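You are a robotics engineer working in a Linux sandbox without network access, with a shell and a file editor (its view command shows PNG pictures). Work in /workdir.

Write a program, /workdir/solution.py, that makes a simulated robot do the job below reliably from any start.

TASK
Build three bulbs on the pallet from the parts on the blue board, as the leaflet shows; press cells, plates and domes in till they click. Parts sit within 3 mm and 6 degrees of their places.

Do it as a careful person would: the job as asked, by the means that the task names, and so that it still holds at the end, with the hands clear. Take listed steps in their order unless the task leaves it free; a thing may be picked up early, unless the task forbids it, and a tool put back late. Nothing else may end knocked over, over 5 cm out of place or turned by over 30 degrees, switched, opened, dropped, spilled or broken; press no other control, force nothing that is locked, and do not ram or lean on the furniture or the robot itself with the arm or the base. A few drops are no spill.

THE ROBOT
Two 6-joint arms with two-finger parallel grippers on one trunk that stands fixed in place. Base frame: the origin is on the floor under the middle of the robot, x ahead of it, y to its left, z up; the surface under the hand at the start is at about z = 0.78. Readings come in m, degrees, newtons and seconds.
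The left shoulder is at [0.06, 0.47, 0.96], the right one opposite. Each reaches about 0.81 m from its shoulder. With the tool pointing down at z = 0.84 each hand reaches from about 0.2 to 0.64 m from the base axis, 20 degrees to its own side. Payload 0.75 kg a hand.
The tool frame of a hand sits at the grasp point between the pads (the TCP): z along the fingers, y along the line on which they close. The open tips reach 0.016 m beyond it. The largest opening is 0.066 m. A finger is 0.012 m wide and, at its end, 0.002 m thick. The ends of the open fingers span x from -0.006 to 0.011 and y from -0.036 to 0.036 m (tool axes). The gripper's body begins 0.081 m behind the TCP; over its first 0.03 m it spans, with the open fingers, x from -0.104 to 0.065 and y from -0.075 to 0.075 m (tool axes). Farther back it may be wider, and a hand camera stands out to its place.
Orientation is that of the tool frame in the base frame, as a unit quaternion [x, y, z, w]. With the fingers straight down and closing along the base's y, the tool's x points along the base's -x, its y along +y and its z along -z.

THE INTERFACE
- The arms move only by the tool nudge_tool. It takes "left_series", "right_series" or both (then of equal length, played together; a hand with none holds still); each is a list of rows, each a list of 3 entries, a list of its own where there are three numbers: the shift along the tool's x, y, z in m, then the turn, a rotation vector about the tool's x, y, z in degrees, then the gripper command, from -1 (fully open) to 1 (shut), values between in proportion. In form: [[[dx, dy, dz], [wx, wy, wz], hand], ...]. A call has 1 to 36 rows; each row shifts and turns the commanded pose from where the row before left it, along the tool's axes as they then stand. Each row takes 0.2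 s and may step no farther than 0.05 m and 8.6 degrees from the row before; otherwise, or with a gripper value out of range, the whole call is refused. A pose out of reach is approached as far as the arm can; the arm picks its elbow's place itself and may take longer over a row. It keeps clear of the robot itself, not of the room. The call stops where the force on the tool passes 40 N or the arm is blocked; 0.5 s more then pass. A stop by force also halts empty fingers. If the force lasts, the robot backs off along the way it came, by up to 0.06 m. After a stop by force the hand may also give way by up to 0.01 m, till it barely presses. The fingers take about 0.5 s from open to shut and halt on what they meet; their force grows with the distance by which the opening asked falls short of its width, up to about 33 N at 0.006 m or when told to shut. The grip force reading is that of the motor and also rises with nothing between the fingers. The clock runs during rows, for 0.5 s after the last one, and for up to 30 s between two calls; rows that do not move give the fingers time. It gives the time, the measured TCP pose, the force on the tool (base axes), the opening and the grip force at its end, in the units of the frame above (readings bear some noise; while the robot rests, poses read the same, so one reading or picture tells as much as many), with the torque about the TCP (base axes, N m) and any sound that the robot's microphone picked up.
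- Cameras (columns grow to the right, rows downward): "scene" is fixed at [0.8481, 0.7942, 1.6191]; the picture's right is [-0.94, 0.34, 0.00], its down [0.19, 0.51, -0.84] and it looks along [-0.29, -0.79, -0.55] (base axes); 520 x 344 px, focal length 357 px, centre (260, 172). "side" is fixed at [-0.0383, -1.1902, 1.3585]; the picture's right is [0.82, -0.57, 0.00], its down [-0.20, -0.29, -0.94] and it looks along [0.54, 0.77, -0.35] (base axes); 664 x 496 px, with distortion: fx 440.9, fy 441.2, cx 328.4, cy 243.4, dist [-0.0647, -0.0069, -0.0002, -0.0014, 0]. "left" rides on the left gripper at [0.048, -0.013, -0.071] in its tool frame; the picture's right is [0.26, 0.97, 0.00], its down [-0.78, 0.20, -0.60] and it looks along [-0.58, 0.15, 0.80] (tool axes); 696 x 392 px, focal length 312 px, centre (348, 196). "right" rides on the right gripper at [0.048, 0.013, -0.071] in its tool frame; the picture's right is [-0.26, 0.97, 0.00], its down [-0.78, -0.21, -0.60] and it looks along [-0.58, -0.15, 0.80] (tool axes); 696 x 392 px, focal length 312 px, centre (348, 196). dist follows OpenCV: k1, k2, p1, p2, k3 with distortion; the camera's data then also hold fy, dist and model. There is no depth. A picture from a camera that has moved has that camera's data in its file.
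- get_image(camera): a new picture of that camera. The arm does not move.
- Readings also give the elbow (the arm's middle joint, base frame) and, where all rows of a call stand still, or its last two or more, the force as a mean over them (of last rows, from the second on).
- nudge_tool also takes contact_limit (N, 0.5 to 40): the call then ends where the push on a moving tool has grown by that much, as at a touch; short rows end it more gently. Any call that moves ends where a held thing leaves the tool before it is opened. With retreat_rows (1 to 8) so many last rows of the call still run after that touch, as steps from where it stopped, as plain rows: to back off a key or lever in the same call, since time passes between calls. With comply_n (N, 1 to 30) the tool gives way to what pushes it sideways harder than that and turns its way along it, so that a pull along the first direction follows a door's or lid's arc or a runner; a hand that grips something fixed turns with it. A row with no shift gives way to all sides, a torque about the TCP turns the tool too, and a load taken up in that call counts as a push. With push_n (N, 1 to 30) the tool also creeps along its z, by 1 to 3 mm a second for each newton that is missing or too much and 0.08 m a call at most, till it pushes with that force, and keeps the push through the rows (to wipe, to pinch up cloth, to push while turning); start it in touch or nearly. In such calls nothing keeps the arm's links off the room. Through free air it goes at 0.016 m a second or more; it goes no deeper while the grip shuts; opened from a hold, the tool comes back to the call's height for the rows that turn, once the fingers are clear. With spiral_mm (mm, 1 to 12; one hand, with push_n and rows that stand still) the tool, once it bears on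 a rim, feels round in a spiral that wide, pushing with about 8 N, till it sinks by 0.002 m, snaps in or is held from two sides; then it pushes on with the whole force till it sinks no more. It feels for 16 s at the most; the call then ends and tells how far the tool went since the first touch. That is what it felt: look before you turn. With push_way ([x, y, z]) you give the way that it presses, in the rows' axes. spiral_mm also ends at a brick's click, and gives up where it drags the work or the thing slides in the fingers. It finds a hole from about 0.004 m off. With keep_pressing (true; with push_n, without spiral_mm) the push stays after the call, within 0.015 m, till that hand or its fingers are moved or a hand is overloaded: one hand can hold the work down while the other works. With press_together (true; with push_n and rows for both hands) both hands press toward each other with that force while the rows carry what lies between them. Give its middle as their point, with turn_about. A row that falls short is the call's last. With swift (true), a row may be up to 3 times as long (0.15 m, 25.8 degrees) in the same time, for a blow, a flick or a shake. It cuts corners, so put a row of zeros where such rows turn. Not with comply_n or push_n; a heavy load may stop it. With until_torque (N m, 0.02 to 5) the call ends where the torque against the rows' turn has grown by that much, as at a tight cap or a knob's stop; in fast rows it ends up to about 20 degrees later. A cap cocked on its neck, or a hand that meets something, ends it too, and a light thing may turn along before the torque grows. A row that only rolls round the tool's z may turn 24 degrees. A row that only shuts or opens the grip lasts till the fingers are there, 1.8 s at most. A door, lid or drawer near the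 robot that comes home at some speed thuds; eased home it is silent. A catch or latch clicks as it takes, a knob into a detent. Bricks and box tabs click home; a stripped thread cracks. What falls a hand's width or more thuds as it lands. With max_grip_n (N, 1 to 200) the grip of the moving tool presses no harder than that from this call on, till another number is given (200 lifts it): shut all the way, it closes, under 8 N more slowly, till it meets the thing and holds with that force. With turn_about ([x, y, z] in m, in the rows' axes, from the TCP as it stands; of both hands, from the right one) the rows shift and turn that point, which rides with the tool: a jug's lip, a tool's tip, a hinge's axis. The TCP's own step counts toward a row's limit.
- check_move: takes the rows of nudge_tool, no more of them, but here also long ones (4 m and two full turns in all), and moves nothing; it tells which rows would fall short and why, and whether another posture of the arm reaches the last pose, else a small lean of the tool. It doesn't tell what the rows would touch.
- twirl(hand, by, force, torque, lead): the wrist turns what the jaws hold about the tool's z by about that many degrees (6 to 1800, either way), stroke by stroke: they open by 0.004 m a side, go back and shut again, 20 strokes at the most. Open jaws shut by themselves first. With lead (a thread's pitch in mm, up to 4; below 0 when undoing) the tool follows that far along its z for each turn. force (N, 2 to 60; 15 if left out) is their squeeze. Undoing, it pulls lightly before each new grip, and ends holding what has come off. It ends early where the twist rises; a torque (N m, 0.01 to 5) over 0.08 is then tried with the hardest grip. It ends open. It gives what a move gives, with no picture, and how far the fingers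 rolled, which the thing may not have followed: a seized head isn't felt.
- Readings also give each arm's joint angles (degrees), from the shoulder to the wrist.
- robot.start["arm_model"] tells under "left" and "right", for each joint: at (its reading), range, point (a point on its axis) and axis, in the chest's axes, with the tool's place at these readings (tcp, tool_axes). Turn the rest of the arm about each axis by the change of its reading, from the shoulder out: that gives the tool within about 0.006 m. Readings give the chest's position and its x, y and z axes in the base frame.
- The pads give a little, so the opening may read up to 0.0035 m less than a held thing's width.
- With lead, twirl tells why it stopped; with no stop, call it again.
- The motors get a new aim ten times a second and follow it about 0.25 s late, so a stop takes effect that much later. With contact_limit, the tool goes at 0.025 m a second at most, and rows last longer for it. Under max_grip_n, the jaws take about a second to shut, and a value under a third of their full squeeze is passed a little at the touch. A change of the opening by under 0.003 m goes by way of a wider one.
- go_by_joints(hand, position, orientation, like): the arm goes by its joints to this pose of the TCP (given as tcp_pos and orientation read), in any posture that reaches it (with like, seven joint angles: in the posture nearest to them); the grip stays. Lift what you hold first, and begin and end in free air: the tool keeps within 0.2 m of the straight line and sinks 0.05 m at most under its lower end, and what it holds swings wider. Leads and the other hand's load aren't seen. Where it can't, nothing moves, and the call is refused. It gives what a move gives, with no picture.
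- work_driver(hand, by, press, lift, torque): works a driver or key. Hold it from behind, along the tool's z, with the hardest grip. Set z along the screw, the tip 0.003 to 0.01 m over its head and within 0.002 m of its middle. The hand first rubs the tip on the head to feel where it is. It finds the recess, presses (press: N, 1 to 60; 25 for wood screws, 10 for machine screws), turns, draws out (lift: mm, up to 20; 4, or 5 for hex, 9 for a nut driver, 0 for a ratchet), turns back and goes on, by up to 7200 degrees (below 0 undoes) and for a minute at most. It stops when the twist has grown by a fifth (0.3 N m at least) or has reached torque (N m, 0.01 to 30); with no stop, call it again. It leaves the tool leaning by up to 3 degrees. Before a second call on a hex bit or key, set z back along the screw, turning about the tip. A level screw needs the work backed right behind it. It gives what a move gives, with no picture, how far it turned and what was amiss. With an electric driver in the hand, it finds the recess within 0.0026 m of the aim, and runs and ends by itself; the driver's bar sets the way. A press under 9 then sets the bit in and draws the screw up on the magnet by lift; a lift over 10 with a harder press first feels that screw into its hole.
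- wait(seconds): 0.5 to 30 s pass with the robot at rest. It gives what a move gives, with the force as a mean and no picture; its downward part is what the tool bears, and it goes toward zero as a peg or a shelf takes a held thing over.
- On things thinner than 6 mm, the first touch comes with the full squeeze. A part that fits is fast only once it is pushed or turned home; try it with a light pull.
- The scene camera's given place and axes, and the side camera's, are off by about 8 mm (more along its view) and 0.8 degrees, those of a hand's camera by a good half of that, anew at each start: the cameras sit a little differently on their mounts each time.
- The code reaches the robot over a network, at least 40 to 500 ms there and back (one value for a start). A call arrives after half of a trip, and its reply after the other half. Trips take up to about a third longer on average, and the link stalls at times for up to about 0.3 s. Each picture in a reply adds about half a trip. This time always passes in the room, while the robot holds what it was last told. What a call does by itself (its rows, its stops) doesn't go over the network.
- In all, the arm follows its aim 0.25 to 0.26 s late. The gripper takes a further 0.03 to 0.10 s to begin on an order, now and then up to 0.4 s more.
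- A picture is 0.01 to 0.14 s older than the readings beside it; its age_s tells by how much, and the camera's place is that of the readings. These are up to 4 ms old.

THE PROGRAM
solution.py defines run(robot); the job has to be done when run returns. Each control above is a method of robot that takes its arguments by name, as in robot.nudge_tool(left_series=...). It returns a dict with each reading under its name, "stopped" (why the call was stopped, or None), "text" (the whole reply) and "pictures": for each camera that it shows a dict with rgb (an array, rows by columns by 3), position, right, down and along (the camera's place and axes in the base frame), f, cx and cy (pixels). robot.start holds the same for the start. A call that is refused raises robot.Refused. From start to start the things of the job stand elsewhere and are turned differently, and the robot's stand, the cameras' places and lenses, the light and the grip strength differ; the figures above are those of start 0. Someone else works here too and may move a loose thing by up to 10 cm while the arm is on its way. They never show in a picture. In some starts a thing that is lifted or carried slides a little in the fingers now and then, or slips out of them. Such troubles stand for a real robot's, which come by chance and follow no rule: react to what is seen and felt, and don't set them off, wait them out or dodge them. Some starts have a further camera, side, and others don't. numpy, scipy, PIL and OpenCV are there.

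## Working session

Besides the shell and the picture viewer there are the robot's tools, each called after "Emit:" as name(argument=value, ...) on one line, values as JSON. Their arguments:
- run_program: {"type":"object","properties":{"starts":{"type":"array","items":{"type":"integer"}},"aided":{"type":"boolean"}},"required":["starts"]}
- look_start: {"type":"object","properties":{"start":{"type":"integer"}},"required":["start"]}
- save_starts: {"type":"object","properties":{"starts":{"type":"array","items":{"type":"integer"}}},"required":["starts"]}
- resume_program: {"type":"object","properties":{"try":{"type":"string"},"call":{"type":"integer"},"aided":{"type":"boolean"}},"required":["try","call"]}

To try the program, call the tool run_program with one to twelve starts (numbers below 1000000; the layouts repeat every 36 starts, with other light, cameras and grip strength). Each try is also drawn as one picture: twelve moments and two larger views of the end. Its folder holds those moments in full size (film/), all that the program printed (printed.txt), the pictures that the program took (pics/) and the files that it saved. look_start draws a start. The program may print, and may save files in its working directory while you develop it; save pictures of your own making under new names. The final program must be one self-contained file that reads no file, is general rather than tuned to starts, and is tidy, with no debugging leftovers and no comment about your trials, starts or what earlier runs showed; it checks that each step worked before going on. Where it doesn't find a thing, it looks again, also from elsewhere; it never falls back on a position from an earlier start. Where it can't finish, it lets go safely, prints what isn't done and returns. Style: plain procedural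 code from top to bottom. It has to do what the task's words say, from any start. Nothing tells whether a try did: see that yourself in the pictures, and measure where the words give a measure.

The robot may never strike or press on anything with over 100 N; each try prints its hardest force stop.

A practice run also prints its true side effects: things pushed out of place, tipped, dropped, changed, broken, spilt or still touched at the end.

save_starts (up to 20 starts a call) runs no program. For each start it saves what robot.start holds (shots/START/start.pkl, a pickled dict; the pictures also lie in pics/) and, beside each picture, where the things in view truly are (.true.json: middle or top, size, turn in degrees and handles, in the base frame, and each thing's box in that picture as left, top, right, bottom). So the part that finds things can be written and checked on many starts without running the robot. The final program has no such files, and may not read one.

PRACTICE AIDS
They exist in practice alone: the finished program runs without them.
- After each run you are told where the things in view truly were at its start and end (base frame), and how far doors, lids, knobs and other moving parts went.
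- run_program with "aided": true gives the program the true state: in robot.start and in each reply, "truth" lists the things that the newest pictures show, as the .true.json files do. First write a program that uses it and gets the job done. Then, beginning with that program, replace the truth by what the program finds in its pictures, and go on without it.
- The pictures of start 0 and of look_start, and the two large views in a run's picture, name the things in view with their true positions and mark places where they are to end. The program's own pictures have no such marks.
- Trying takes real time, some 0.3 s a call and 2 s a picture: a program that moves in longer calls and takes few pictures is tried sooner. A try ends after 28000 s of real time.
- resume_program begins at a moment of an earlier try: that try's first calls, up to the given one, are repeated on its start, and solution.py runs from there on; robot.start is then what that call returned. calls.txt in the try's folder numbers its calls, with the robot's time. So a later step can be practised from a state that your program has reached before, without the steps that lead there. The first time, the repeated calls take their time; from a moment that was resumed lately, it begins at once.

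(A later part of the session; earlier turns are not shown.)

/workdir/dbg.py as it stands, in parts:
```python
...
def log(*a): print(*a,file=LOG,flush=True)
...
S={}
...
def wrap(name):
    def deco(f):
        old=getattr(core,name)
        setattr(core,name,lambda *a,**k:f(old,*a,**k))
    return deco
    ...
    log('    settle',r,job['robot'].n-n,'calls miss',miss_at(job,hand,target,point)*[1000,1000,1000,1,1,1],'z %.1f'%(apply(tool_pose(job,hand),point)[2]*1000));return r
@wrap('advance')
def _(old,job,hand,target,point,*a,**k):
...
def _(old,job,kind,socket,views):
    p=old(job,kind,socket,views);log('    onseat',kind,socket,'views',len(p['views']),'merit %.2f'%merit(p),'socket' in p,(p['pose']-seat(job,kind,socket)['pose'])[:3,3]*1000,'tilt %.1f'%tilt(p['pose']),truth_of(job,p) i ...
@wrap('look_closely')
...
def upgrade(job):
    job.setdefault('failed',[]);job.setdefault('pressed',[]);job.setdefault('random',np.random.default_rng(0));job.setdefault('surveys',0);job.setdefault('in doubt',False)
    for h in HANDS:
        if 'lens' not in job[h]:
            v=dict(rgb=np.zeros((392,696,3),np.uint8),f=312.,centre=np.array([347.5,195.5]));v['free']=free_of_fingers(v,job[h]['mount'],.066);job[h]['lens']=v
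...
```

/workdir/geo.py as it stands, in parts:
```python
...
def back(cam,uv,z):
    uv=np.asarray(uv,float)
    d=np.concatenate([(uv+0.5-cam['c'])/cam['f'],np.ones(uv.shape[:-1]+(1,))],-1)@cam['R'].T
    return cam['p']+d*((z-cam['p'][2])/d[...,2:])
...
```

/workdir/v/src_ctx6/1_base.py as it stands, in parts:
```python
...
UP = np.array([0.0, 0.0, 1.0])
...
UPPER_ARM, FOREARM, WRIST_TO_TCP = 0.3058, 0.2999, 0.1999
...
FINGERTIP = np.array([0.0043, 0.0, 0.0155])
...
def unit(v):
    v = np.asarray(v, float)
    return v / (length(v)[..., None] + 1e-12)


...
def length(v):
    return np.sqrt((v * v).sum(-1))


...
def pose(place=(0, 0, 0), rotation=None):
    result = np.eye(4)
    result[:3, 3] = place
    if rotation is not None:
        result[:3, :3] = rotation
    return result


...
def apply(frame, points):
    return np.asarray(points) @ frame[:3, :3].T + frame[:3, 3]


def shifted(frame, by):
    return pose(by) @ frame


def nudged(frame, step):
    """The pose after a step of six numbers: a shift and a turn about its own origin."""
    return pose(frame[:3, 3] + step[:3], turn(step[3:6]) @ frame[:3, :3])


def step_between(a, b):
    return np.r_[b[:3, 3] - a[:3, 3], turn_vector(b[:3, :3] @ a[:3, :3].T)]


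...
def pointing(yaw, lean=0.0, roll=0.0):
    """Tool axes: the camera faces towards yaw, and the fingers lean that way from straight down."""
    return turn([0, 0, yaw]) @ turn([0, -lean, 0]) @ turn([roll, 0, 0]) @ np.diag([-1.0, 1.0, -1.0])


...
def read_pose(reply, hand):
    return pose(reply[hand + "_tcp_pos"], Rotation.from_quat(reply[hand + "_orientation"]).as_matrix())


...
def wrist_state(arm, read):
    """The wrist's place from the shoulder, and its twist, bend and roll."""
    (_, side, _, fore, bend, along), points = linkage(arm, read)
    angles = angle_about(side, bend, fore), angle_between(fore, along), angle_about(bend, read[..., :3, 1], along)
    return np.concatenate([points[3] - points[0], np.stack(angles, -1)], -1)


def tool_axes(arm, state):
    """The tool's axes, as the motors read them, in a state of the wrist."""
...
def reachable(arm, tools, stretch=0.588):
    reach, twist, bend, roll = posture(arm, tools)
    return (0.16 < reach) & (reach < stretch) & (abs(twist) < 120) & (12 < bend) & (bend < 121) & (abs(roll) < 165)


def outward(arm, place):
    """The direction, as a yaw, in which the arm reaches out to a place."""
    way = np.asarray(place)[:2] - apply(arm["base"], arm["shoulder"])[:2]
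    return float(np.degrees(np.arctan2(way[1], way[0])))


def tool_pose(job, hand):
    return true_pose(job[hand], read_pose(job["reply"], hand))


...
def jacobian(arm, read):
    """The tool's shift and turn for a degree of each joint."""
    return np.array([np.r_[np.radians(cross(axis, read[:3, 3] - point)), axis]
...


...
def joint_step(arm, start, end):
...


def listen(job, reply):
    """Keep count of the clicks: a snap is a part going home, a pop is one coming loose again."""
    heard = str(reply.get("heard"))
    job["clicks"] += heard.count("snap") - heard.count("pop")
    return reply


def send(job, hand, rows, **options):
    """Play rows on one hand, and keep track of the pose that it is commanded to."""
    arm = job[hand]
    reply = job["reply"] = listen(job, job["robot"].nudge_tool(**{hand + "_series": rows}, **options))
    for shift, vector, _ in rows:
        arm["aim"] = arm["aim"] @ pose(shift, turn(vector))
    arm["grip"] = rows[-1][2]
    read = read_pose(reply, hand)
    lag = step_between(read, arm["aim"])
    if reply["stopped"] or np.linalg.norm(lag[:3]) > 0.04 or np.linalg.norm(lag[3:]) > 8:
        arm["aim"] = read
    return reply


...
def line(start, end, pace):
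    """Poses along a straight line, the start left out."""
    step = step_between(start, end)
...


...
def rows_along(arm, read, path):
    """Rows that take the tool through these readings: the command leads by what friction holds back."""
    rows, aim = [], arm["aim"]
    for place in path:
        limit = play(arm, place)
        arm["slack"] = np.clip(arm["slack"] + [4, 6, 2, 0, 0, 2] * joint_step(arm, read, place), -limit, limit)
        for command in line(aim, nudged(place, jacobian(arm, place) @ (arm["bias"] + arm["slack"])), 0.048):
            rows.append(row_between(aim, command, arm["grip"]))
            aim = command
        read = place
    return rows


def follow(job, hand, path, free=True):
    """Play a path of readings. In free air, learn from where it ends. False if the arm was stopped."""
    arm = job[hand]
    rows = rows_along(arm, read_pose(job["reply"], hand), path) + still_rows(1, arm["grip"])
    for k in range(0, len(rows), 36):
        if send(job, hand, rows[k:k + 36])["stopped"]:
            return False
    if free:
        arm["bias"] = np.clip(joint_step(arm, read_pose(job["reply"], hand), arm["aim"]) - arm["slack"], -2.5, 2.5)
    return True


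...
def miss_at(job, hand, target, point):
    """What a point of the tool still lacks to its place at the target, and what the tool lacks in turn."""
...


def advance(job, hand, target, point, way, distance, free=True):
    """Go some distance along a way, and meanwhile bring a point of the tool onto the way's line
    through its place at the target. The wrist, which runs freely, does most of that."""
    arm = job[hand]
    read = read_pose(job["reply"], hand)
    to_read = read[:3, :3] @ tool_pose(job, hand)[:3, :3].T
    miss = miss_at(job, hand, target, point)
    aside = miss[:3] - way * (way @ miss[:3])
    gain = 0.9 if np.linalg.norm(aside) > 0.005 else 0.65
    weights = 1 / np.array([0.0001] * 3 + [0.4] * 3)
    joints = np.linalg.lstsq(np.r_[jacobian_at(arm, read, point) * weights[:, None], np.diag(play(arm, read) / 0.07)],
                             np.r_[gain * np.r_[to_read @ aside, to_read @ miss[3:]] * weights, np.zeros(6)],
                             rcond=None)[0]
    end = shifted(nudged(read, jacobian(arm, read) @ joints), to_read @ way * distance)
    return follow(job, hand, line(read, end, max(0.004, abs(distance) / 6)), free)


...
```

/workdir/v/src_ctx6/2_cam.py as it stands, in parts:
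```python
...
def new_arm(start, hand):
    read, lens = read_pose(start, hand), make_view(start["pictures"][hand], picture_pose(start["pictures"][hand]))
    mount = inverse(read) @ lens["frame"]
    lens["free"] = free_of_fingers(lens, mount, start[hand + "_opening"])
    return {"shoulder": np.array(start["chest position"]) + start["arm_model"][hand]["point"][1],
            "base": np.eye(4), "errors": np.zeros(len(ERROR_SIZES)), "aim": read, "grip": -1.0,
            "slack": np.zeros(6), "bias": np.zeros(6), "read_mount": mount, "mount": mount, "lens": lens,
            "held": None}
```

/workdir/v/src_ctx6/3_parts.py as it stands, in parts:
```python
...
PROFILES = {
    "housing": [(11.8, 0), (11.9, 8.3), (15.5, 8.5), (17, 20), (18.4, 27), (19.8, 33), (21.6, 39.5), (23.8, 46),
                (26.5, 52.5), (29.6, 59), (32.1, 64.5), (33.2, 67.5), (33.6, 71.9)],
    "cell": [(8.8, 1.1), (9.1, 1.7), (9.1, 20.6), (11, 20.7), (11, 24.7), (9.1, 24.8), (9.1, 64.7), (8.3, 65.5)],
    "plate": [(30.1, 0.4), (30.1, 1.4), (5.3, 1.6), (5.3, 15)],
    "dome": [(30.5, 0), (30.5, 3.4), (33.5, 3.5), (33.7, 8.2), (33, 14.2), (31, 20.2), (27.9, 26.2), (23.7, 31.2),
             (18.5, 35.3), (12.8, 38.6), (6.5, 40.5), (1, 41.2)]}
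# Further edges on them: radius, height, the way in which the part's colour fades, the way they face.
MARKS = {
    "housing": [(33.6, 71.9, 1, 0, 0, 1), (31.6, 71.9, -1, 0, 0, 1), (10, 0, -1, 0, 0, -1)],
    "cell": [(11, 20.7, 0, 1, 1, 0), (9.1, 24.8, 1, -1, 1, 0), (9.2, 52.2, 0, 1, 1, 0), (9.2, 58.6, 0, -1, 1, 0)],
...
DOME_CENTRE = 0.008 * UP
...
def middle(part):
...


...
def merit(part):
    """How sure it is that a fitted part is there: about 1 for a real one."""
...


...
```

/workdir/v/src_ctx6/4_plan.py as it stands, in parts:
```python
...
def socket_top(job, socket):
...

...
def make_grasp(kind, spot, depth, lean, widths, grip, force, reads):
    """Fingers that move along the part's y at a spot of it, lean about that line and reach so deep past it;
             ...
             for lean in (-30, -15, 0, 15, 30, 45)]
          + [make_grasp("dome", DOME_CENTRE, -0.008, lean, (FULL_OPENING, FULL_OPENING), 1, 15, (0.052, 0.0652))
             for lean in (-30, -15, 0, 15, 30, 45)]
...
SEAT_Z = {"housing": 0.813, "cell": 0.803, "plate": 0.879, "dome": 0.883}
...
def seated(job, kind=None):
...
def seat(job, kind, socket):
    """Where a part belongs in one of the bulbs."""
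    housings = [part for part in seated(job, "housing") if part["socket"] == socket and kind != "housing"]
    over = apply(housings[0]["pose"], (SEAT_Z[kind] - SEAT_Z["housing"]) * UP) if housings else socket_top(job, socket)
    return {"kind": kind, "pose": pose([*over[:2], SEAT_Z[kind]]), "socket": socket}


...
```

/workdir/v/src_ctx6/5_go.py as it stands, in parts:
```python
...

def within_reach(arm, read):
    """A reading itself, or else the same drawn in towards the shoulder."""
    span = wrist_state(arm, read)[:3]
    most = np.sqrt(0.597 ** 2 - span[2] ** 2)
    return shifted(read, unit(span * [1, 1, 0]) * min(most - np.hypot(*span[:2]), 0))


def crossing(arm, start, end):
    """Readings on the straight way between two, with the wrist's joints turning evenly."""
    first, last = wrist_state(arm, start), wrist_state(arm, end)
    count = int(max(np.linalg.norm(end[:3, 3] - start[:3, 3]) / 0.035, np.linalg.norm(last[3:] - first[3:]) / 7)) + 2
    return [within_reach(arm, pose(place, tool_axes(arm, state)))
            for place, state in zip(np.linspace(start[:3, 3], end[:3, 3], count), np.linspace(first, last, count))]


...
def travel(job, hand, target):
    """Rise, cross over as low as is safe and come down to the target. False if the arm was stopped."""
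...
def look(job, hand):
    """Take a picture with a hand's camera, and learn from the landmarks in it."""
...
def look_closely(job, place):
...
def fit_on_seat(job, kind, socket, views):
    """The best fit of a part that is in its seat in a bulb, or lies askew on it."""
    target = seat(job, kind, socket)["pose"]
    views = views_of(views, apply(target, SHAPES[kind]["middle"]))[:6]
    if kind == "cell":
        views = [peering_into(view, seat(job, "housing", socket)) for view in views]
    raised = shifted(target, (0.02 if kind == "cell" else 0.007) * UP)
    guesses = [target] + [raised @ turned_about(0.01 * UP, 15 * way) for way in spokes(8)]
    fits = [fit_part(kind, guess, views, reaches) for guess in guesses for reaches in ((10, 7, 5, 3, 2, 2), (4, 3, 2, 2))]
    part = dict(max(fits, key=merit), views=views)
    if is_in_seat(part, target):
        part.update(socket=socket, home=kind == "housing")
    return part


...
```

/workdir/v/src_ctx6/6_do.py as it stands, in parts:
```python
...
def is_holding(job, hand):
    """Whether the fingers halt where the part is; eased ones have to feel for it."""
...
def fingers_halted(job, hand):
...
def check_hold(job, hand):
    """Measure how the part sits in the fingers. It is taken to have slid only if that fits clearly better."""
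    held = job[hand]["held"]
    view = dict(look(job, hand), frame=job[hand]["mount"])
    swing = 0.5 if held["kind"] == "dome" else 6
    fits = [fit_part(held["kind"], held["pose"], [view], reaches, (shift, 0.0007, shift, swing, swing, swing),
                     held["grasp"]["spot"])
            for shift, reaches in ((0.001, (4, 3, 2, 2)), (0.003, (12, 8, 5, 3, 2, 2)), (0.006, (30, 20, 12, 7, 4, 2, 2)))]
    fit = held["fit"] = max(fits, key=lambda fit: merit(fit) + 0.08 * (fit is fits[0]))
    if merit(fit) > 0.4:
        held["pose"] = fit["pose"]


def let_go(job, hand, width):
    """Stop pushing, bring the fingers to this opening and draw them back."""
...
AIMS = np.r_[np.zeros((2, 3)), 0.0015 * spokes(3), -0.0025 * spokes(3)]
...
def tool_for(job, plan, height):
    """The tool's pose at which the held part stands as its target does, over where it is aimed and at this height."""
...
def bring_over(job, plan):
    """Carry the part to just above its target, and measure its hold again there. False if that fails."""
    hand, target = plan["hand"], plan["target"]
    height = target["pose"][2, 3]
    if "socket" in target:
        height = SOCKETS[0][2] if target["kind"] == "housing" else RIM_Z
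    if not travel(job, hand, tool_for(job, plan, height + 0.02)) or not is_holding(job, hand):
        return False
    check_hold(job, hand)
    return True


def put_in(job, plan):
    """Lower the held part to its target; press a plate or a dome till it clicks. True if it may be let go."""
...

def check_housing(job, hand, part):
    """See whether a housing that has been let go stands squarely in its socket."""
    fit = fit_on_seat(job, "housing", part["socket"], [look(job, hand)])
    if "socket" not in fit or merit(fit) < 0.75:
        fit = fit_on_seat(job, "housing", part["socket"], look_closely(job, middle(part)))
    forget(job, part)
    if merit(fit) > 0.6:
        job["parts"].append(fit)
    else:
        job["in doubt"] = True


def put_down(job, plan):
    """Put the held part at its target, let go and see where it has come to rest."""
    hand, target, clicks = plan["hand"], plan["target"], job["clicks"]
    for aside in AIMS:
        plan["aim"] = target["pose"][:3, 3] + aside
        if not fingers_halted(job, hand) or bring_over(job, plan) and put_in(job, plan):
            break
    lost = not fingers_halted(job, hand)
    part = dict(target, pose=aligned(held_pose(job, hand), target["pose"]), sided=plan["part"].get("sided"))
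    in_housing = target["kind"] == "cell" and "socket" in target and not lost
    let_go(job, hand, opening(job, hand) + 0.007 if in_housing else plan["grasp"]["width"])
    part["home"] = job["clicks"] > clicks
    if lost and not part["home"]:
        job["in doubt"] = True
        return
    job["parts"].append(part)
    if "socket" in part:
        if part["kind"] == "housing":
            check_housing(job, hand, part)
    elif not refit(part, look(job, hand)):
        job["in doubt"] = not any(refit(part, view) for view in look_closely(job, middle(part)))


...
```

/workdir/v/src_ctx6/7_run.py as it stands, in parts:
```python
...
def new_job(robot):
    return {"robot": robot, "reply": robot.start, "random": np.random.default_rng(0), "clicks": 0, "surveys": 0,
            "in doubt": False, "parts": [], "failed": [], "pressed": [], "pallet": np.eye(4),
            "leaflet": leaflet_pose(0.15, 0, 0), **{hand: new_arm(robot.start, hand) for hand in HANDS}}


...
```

```bash
cd /workdir; python3 - <<'E'
def sub(f,a,b):
    s=open('src/'+f).read();assert s.count(a)==1,(f,a,s.count(a));open('src/'+f,'w').write(s.replace(a,b))
sub('1_base.py','''    """Play rows on one hand, and keep track of the pose that it is commanded to."""
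''','''    """Play rows on one hand, and keep track of the pose that it is commanded to. After a stop or
    a row out of reach that pose is no longer the sum of the rows, and is reckoned from the reading."""
''')
sub('1_base.py','''    read = read_pose(reply, hand)
    lag = step_between(read, arm["aim"])
    if reply["stopped"] or np.linalg.norm(lag[:3]) > 0.04 or np.linalg.norm(lag[3:]) > 8:
        arm["aim"] = read
    return reply
''','''    if reply["stopped"] or "out of reach" in reply["text"]:
        arm["aim"] = command_for(arm, read_pose(reply, hand))
    return reply
''')
sub('1_base.py','''def listen(job, reply):''','''def command_for(arm, read):
    """The command that holds the tool at a reading: it leads by what weight and friction hold back."""
    return within_reach(arm, nudged(read, jacobian(arm, read) @ (arm["bias"] + arm["slack"])), 0.603)


def listen(job, reply):''')
sub('1_base.py','''    """Rows that take the tool through these readings: the command leads by what friction holds back."""''','''    """Rows that take the tool through these readings."""''')
sub('1_base.py','''line(aim, nudged(place, jacobian(arm, place) @ (arm["bias"] + arm["slack"])), 0.048)''','''line(aim, command_for(arm, place), 0.048)''')
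sub('1_base.py','''        arm["bias"] = np.clip(joint_step(arm, read_pose(job["reply"], hand), arm["aim"]) - arm["slack"], -2.5, 2.5)
''','''        read = read_pose(job["reply"], hand)
        lead = joint_step(arm, read, arm["aim"]) - arm["slack"]
        arm["bias"] = np.clip(lead, -2.5, 2.5)
        arm["aim"] = nudged(arm["aim"], jacobian(arm, read) @ (arm["bias"] - lead))
''')
sub('1_base.py','''    """Play a path of readings. In free air, learn from where it ends. False if the arm was stopped."""''','''    """Play a path of readings. False if the arm was stopped. In free air, learn how far the command
    has to lead; what is more than weight can explain is an error in the reckoning of that command."""''')
sub('1_base.py','''def outward(arm, place):''','''def within_reach(arm, read, stretch):
    """A reading itself, or else the same drawn in towards the shoulder."""
    span = read[:3, 3] - WRIST_TO_TCP * read[:3, 2] - arm["shoulder"]
    most = np.sqrt(stretch ** 2 - span[2] ** 2)
    return shifted(read, unit(span * [1, 1, 0]) * min(most - np.hypot(*span[:2]), 0))


def outward(arm, place):''')
sub('5_go.py','''def within_reach(arm, read):
    """A reading itself, or else the same drawn in towards the shoulder."""
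    span = wrist_state(arm, read)[:3]
    most = np.sqrt(0.597 ** 2 - span[2] ** 2)
    return shifted(read, unit(span * [1, 1, 0]) * min(most - np.hypot(*span[:2]), 0))


''','')
sub('5_go.py','within_reach(arm, pose(place, tool_axes(arm, state)))','within_reach(arm, pose(place, tool_axes(arm, state)), 0.597)')
sub('2_cam.py','''"aim": read, "grip": -1.0,
            "slack": np.zeros(6), "bias": np.zeros(6), "read_mount": mount, "mount": mount, "lens": lens,
            "held": None}''','''"read_mount": mount, "mount": mount,
            "aim": pose(read[:3, 3], pointing(0)), "slack": np.zeros(6), "bias": np.zeros(6), "grip": -1.0,
            "lens": lens, "held": None}''')
# shapes
sub('3_parts.py','''    "housing": [(11.8, 0), (11.9, 8.3), (15.5, 8.5), (17, 20), (18.4, 27), (19.8, 33), (21.6, 39.5), (23.8, 46),
                (26.5, 52.5), (29.6, 59), (32.1, 64.5), (33.2, 67.5), (33.6, 71.9)],''','''    "housing": [(11.8, 0), (11.9, 8.3), (15.4, 8.5), (16.9, 20), (18.3, 27), (19.7, 33), (21.5, 39.5), (23.7, 46),
                (26.4, 52.5), (29.45, 59), (31.95, 64.5), (33.05, 67.5), (33.45, 71.9)],''')
sub('3_parts.py','"plate": [(30.1, 0.4), (30.1, 1.4),','"plate": [(29.85, 0.4), (29.85, 1.4),')
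sub('3_parts.py','''    "dome": [(30.5, 0), (30.5, 3.4), (33.5, 3.5), (33.7, 8.2), (33, 14.2), (31, 20.2), (27.9, 26.2), (23.7, 31.2),
             (18.5, 35.3), (12.8, 38.6), (6.5, 40.5), (1, 41.2)]}''','''    "dome": [(30, 0), (30, 3.4), (32.9, 3.5), (33.1, 8.2), (32.4, 14.1), (30.4, 20), (27.4, 25.9), (23.3, 30.8),
             (18.2, 34.8), (12.6, 38), (6.4, 39.9), (1, 40.6)]}''')
sub('3_parts.py','[(33.6, 71.9, 1, 0, 0, 1), (31.6, 71.9, -1, 0, 0, 1),','[(33.45, 71.9, 1, 0, 0, 1), (31.45, 71.9, -1, 0, 0, 1),')
sub('4_plan.py','make_grasp("dome", DOME_CENTRE, -0.008,','make_grasp("dome", DOME_CENTRE, -0.007,')
# seats
sub('4_plan.py','''    housings = [part for part in seated(job, "housing") if part["socket"] == socket and kind != "housing"]
    over = apply(housings[0]["pose"], (SEAT_Z[kind] - SEAT_Z["housing"]) * UP) if housings else socket_top(job, socket)
    return {"kind": kind, "pose": pose([*over[:2], SEAT_Z[kind]]), "socket": socket}''','''    return {"kind": kind, "pose": pose([*socket_top(job, socket)[:2], SEAT_Z[kind]]), "socket": socket}''')
sub('5_go.py','part.update(socket=socket, home=kind == "housing")','part.update(pose=target, socket=socket, home=kind == "housing")')
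sub('6_do.py','''    """Measure how the part sits in the fingers. It is taken to have slid only if that fits clearly better."""''','''    """Measure how the part sits in the fingers; False if the picture does not show that.
    The part is taken to have slid only if that fits clearly better."""''')
sub('6_do.py','''        held["pose"] = fit["pose"]

''','''        held["pose"] = fit["pose"]
    return merit(fit) > 0.4

''')
sub('6_do.py','''    if not travel(job, hand, tool_for(job, plan, height + 0.02)) or not is_holding(job, hand):
        return False
    check_hold(job, hand)
    return True
''','''    if not travel(job, hand, tool_for(job, plan, height + 0.02)) or not fingers_halted(job, hand):
        return False
    return check_hold(job, hand) or is_holding(job, hand)
''')
sub('6_do.py','''    fit = fit_on_seat(job, "housing", part["socket"], [look(job, hand)])
    if "socket" not in fit or merit(fit) < 0.75:
        fit = fit_on_seat(job, "housing", part["socket"], look_closely(job, middle(part)))
''','''    fit = fit_on_seat(job, "housing", part["socket"], look_closely(job, middle(part)))
''')
sub('6_do.py','def check_housing(job, hand, part):','def check_housing(job, part):')
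sub('6_do.py','check_housing(job, hand, part)','check_housing(job, part)')
sub('6_do.py','''def put_down(job, plan):
    """Put the held part at its target, let go and see where it has come to rest."""
    hand, target, clicks = plan["hand"], plan["target"], job["clicks"]
    for aside in AIMS:
        plan["aim"] = target["pose"][:3, 3] + aside
        if not fingers_halted(job, hand) or bring_over(job, plan) and put_in(job, plan):
            break
''','''def try_target(job, plan):
    """Try the held part at its target, aiming a little differently after each miss, till it is in or lost.
    A housing sits ever worse in the fingers, so it is soon left in its socket's mouth to be taken anew."""
    hand, is_housing = plan["hand"], plan["target"]["kind"] == "housing"
    for attempt in range(len(AIMS)):
        plan["aim"] = plan["target"]["pose"][:3, 3] + AIMS[job["misses"] % len(AIMS)]
        if not fingers_halted(job, hand):
            break
        if bring_over(job, plan):
            job["misses"] = 0 if put_in(job, plan) else job["misses"] + 1
            stretched = not reachable(job[hand], tool_pose(job, hand), stretch=0.565)
            if job["misses"] == 0 or is_housing and (attempt >= 3 or stretched):
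                break


def put_down(job, plan):
    """Put the held part at its target, let go and see where it has come to rest."""
    hand, target, clicks = plan["hand"], plan["target"], job["clicks"]
    try_target(job, plan)
''')
sub('7_run.py','''"clicks": 0, "surveys": 0,
            "in doubt": False,''','''"clicks": 0, "surveys": 0,
            "misses": 0, "in doubt": False,''')
s=open('dbg.py').read()
s=s.replace("job.setdefault('failed',[]);","job.setdefault('misses',0);job.setdefault('failed',[]);")
s=s.replace("            return r\n        return g","            if 'out of reach' in r.get('text',''): log('      call',s.n,'REACH',r['text'].split('arm can:')[1].split('\\n')[0][:110])\n            return r\n        return g")
s=s.replace("@wrap('advance')","""@wrap('travel')
def _(old,job,hand,target):
    r=old(job,hand,target);m=miss_at(job,hand,target,FINGERTIP);S.setdefault('arr',[]).append(length(m[:3]))
    log('    arrive',hand[0],m*[1000,1000,1000,1,1,1],'bias',job[hand]['bias']);return r
@wrap('advance')""")
s=s.replace("""    p=old(job,kind,socket,views);log(""","""    iis=core.is_in_seat;core.is_in_seat=lambda q,t:(S.update(raw=dict(q)),iis(q,t))[1]
    r=old(job,kind,socket,views);core.is_in_seat=iis;p=dict(r,pose=S['raw']['pose']);log(""").replace("""if merit(p)>.6 and 'robot' in job else '');return p""","""if merit(p)>.6 and 'robot' in job else '');return r""")
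open('dbg.py','w').write(s)
E
cat build.sh; ./build.sh; cat fake.py | head -50
```

```text
#!/bin/sh
cd /workdir; python3 - <<'P'
import glob
open('core.py','w').write('\n\n\n'.join(open(f).read().strip('\n') for f in sorted(glob.glob('src/*.py')))+'\n')
P
"""offline smoke test with a kinematic stand-in for the robot"""
from off import *
import sys
class Fake:
    class Refused(Exception): pass
    def __init__(s,job):
        s.job=job;s.start=job['reply'];s.r=dict(job['reply']);s.P={h:job[h]['aim'] for h in HANDS};s.snapped=False
    def nudge_tool(s,**a):
        h=[k for k in HANDS if k+'_series' in a][0];rows=a[h+'_series'];assert 1<=len(rows)<=36
        for sh,v,g in rows:
            assert np.linalg.norm(sh)<=.05 and np.linalg.norm(v)<=8.6 and -1<=g<=1,(sh,v,g);s.P[h]=s.P[h]@pose(sh,turn(v))
        held=s.job[h]['held'];w=(1-g)*.033
        if held: w=np.mean(held['grasp']['reads'])
        else: s.snapped=False if g<1 else s.snapped
        r=dict(s.r,stopped=None,heard=None);r[h+'_tcp_pos']=s.P[h][:3,3].tolist();r[h+'_orientation']=Rotation.from_matrix(s.P[h][:3,:3]).as_quat().tolist();r[h+'_opening']=w
        if 'bear_down' in [sys._getframe(i).f_code.co_name for i in range(6)] and (not held or held['kind'] in('plate','dome')): r['heard']='snap'
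        s.r=r;return r
    def get_image(s,camera):
        return dict(heard=None,pictures={camera:dict(rgb=np.zeros((392,696,3),np.uint8),f=312.,cx=348,cy=196,**dict(zip(('right','down','along','position'),(s.P[camera]@s.job[camera]['read_mount'])[:3].T)))})
r,n=sys.argv[1].split(':');job=dbg.load_ck('/workdir/runs/%s/ck_%s.pkl'%(r,n),False);dbg.upgrade(job);job['robot']=dbg.Counted(Fake(job));dbg.S['job']=job;job['robot'].truth=None
core.refit=lambda p,v:True;core.play=lambda a,r:np.full(6,1e-4)
for h in HANDS: job[h].update(slack=np.zeros(6),bias=np.zeros(6))
k=[0]
def fos(job,kind,socket,views):
    k[0]+=kind=='dome';p=dict(seat(job,kind,socket),seen=200,support=.9,views=[],home=kind=='housing')
    if k[0]==1: del p['socket'];p['pose']=shifted(p['pose'],[0,.01,.005])
    return p
core.fit_on_seat=fos;core.new_job=lambda r:job;core.set_up=lambda j:True
core.run(job['robot']);print(job['robot'].n)
job['left']['held']={'kind':'dome','pose':pose(),'grasp':GRASPS[-8]};set_down_anywhere(job,'left');print(job['robot'].n)
```

```bash
cd /workdir; sed -i "s/r=dict(s.r,stopped=None,heard=None)/r=dict(s.r,stopped=None,heard=None,text='')/" fake.py; time python3 fake.py 035_start145:48; grep -cE "PLAN" v/log.txt; grep -E "arrive" v/log.txt | head -3
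```

```text
All three bulbs are built.
311
348
13
    arrive r [0.0 0.0 0.0 0.0 0.0 0.0] bias [ 0.0  0.0 -0.0  0.0 -0.0 -0.0]
    arrive l [-0.0 -0.0  0.0 -0.0 -0.0 -0.0] bias [-0.0 -0.0 -0.0  0.0 -0.0  0.0]
    arrive l [ 0.0  0.0  0.0 -0.0 -0.0  0.0] bias [ 0.0 -0.0 -0.0  0.0 -0.0  0.0]
real	0m18.577s
user	0m18.580s
sys	0m0.355s
```

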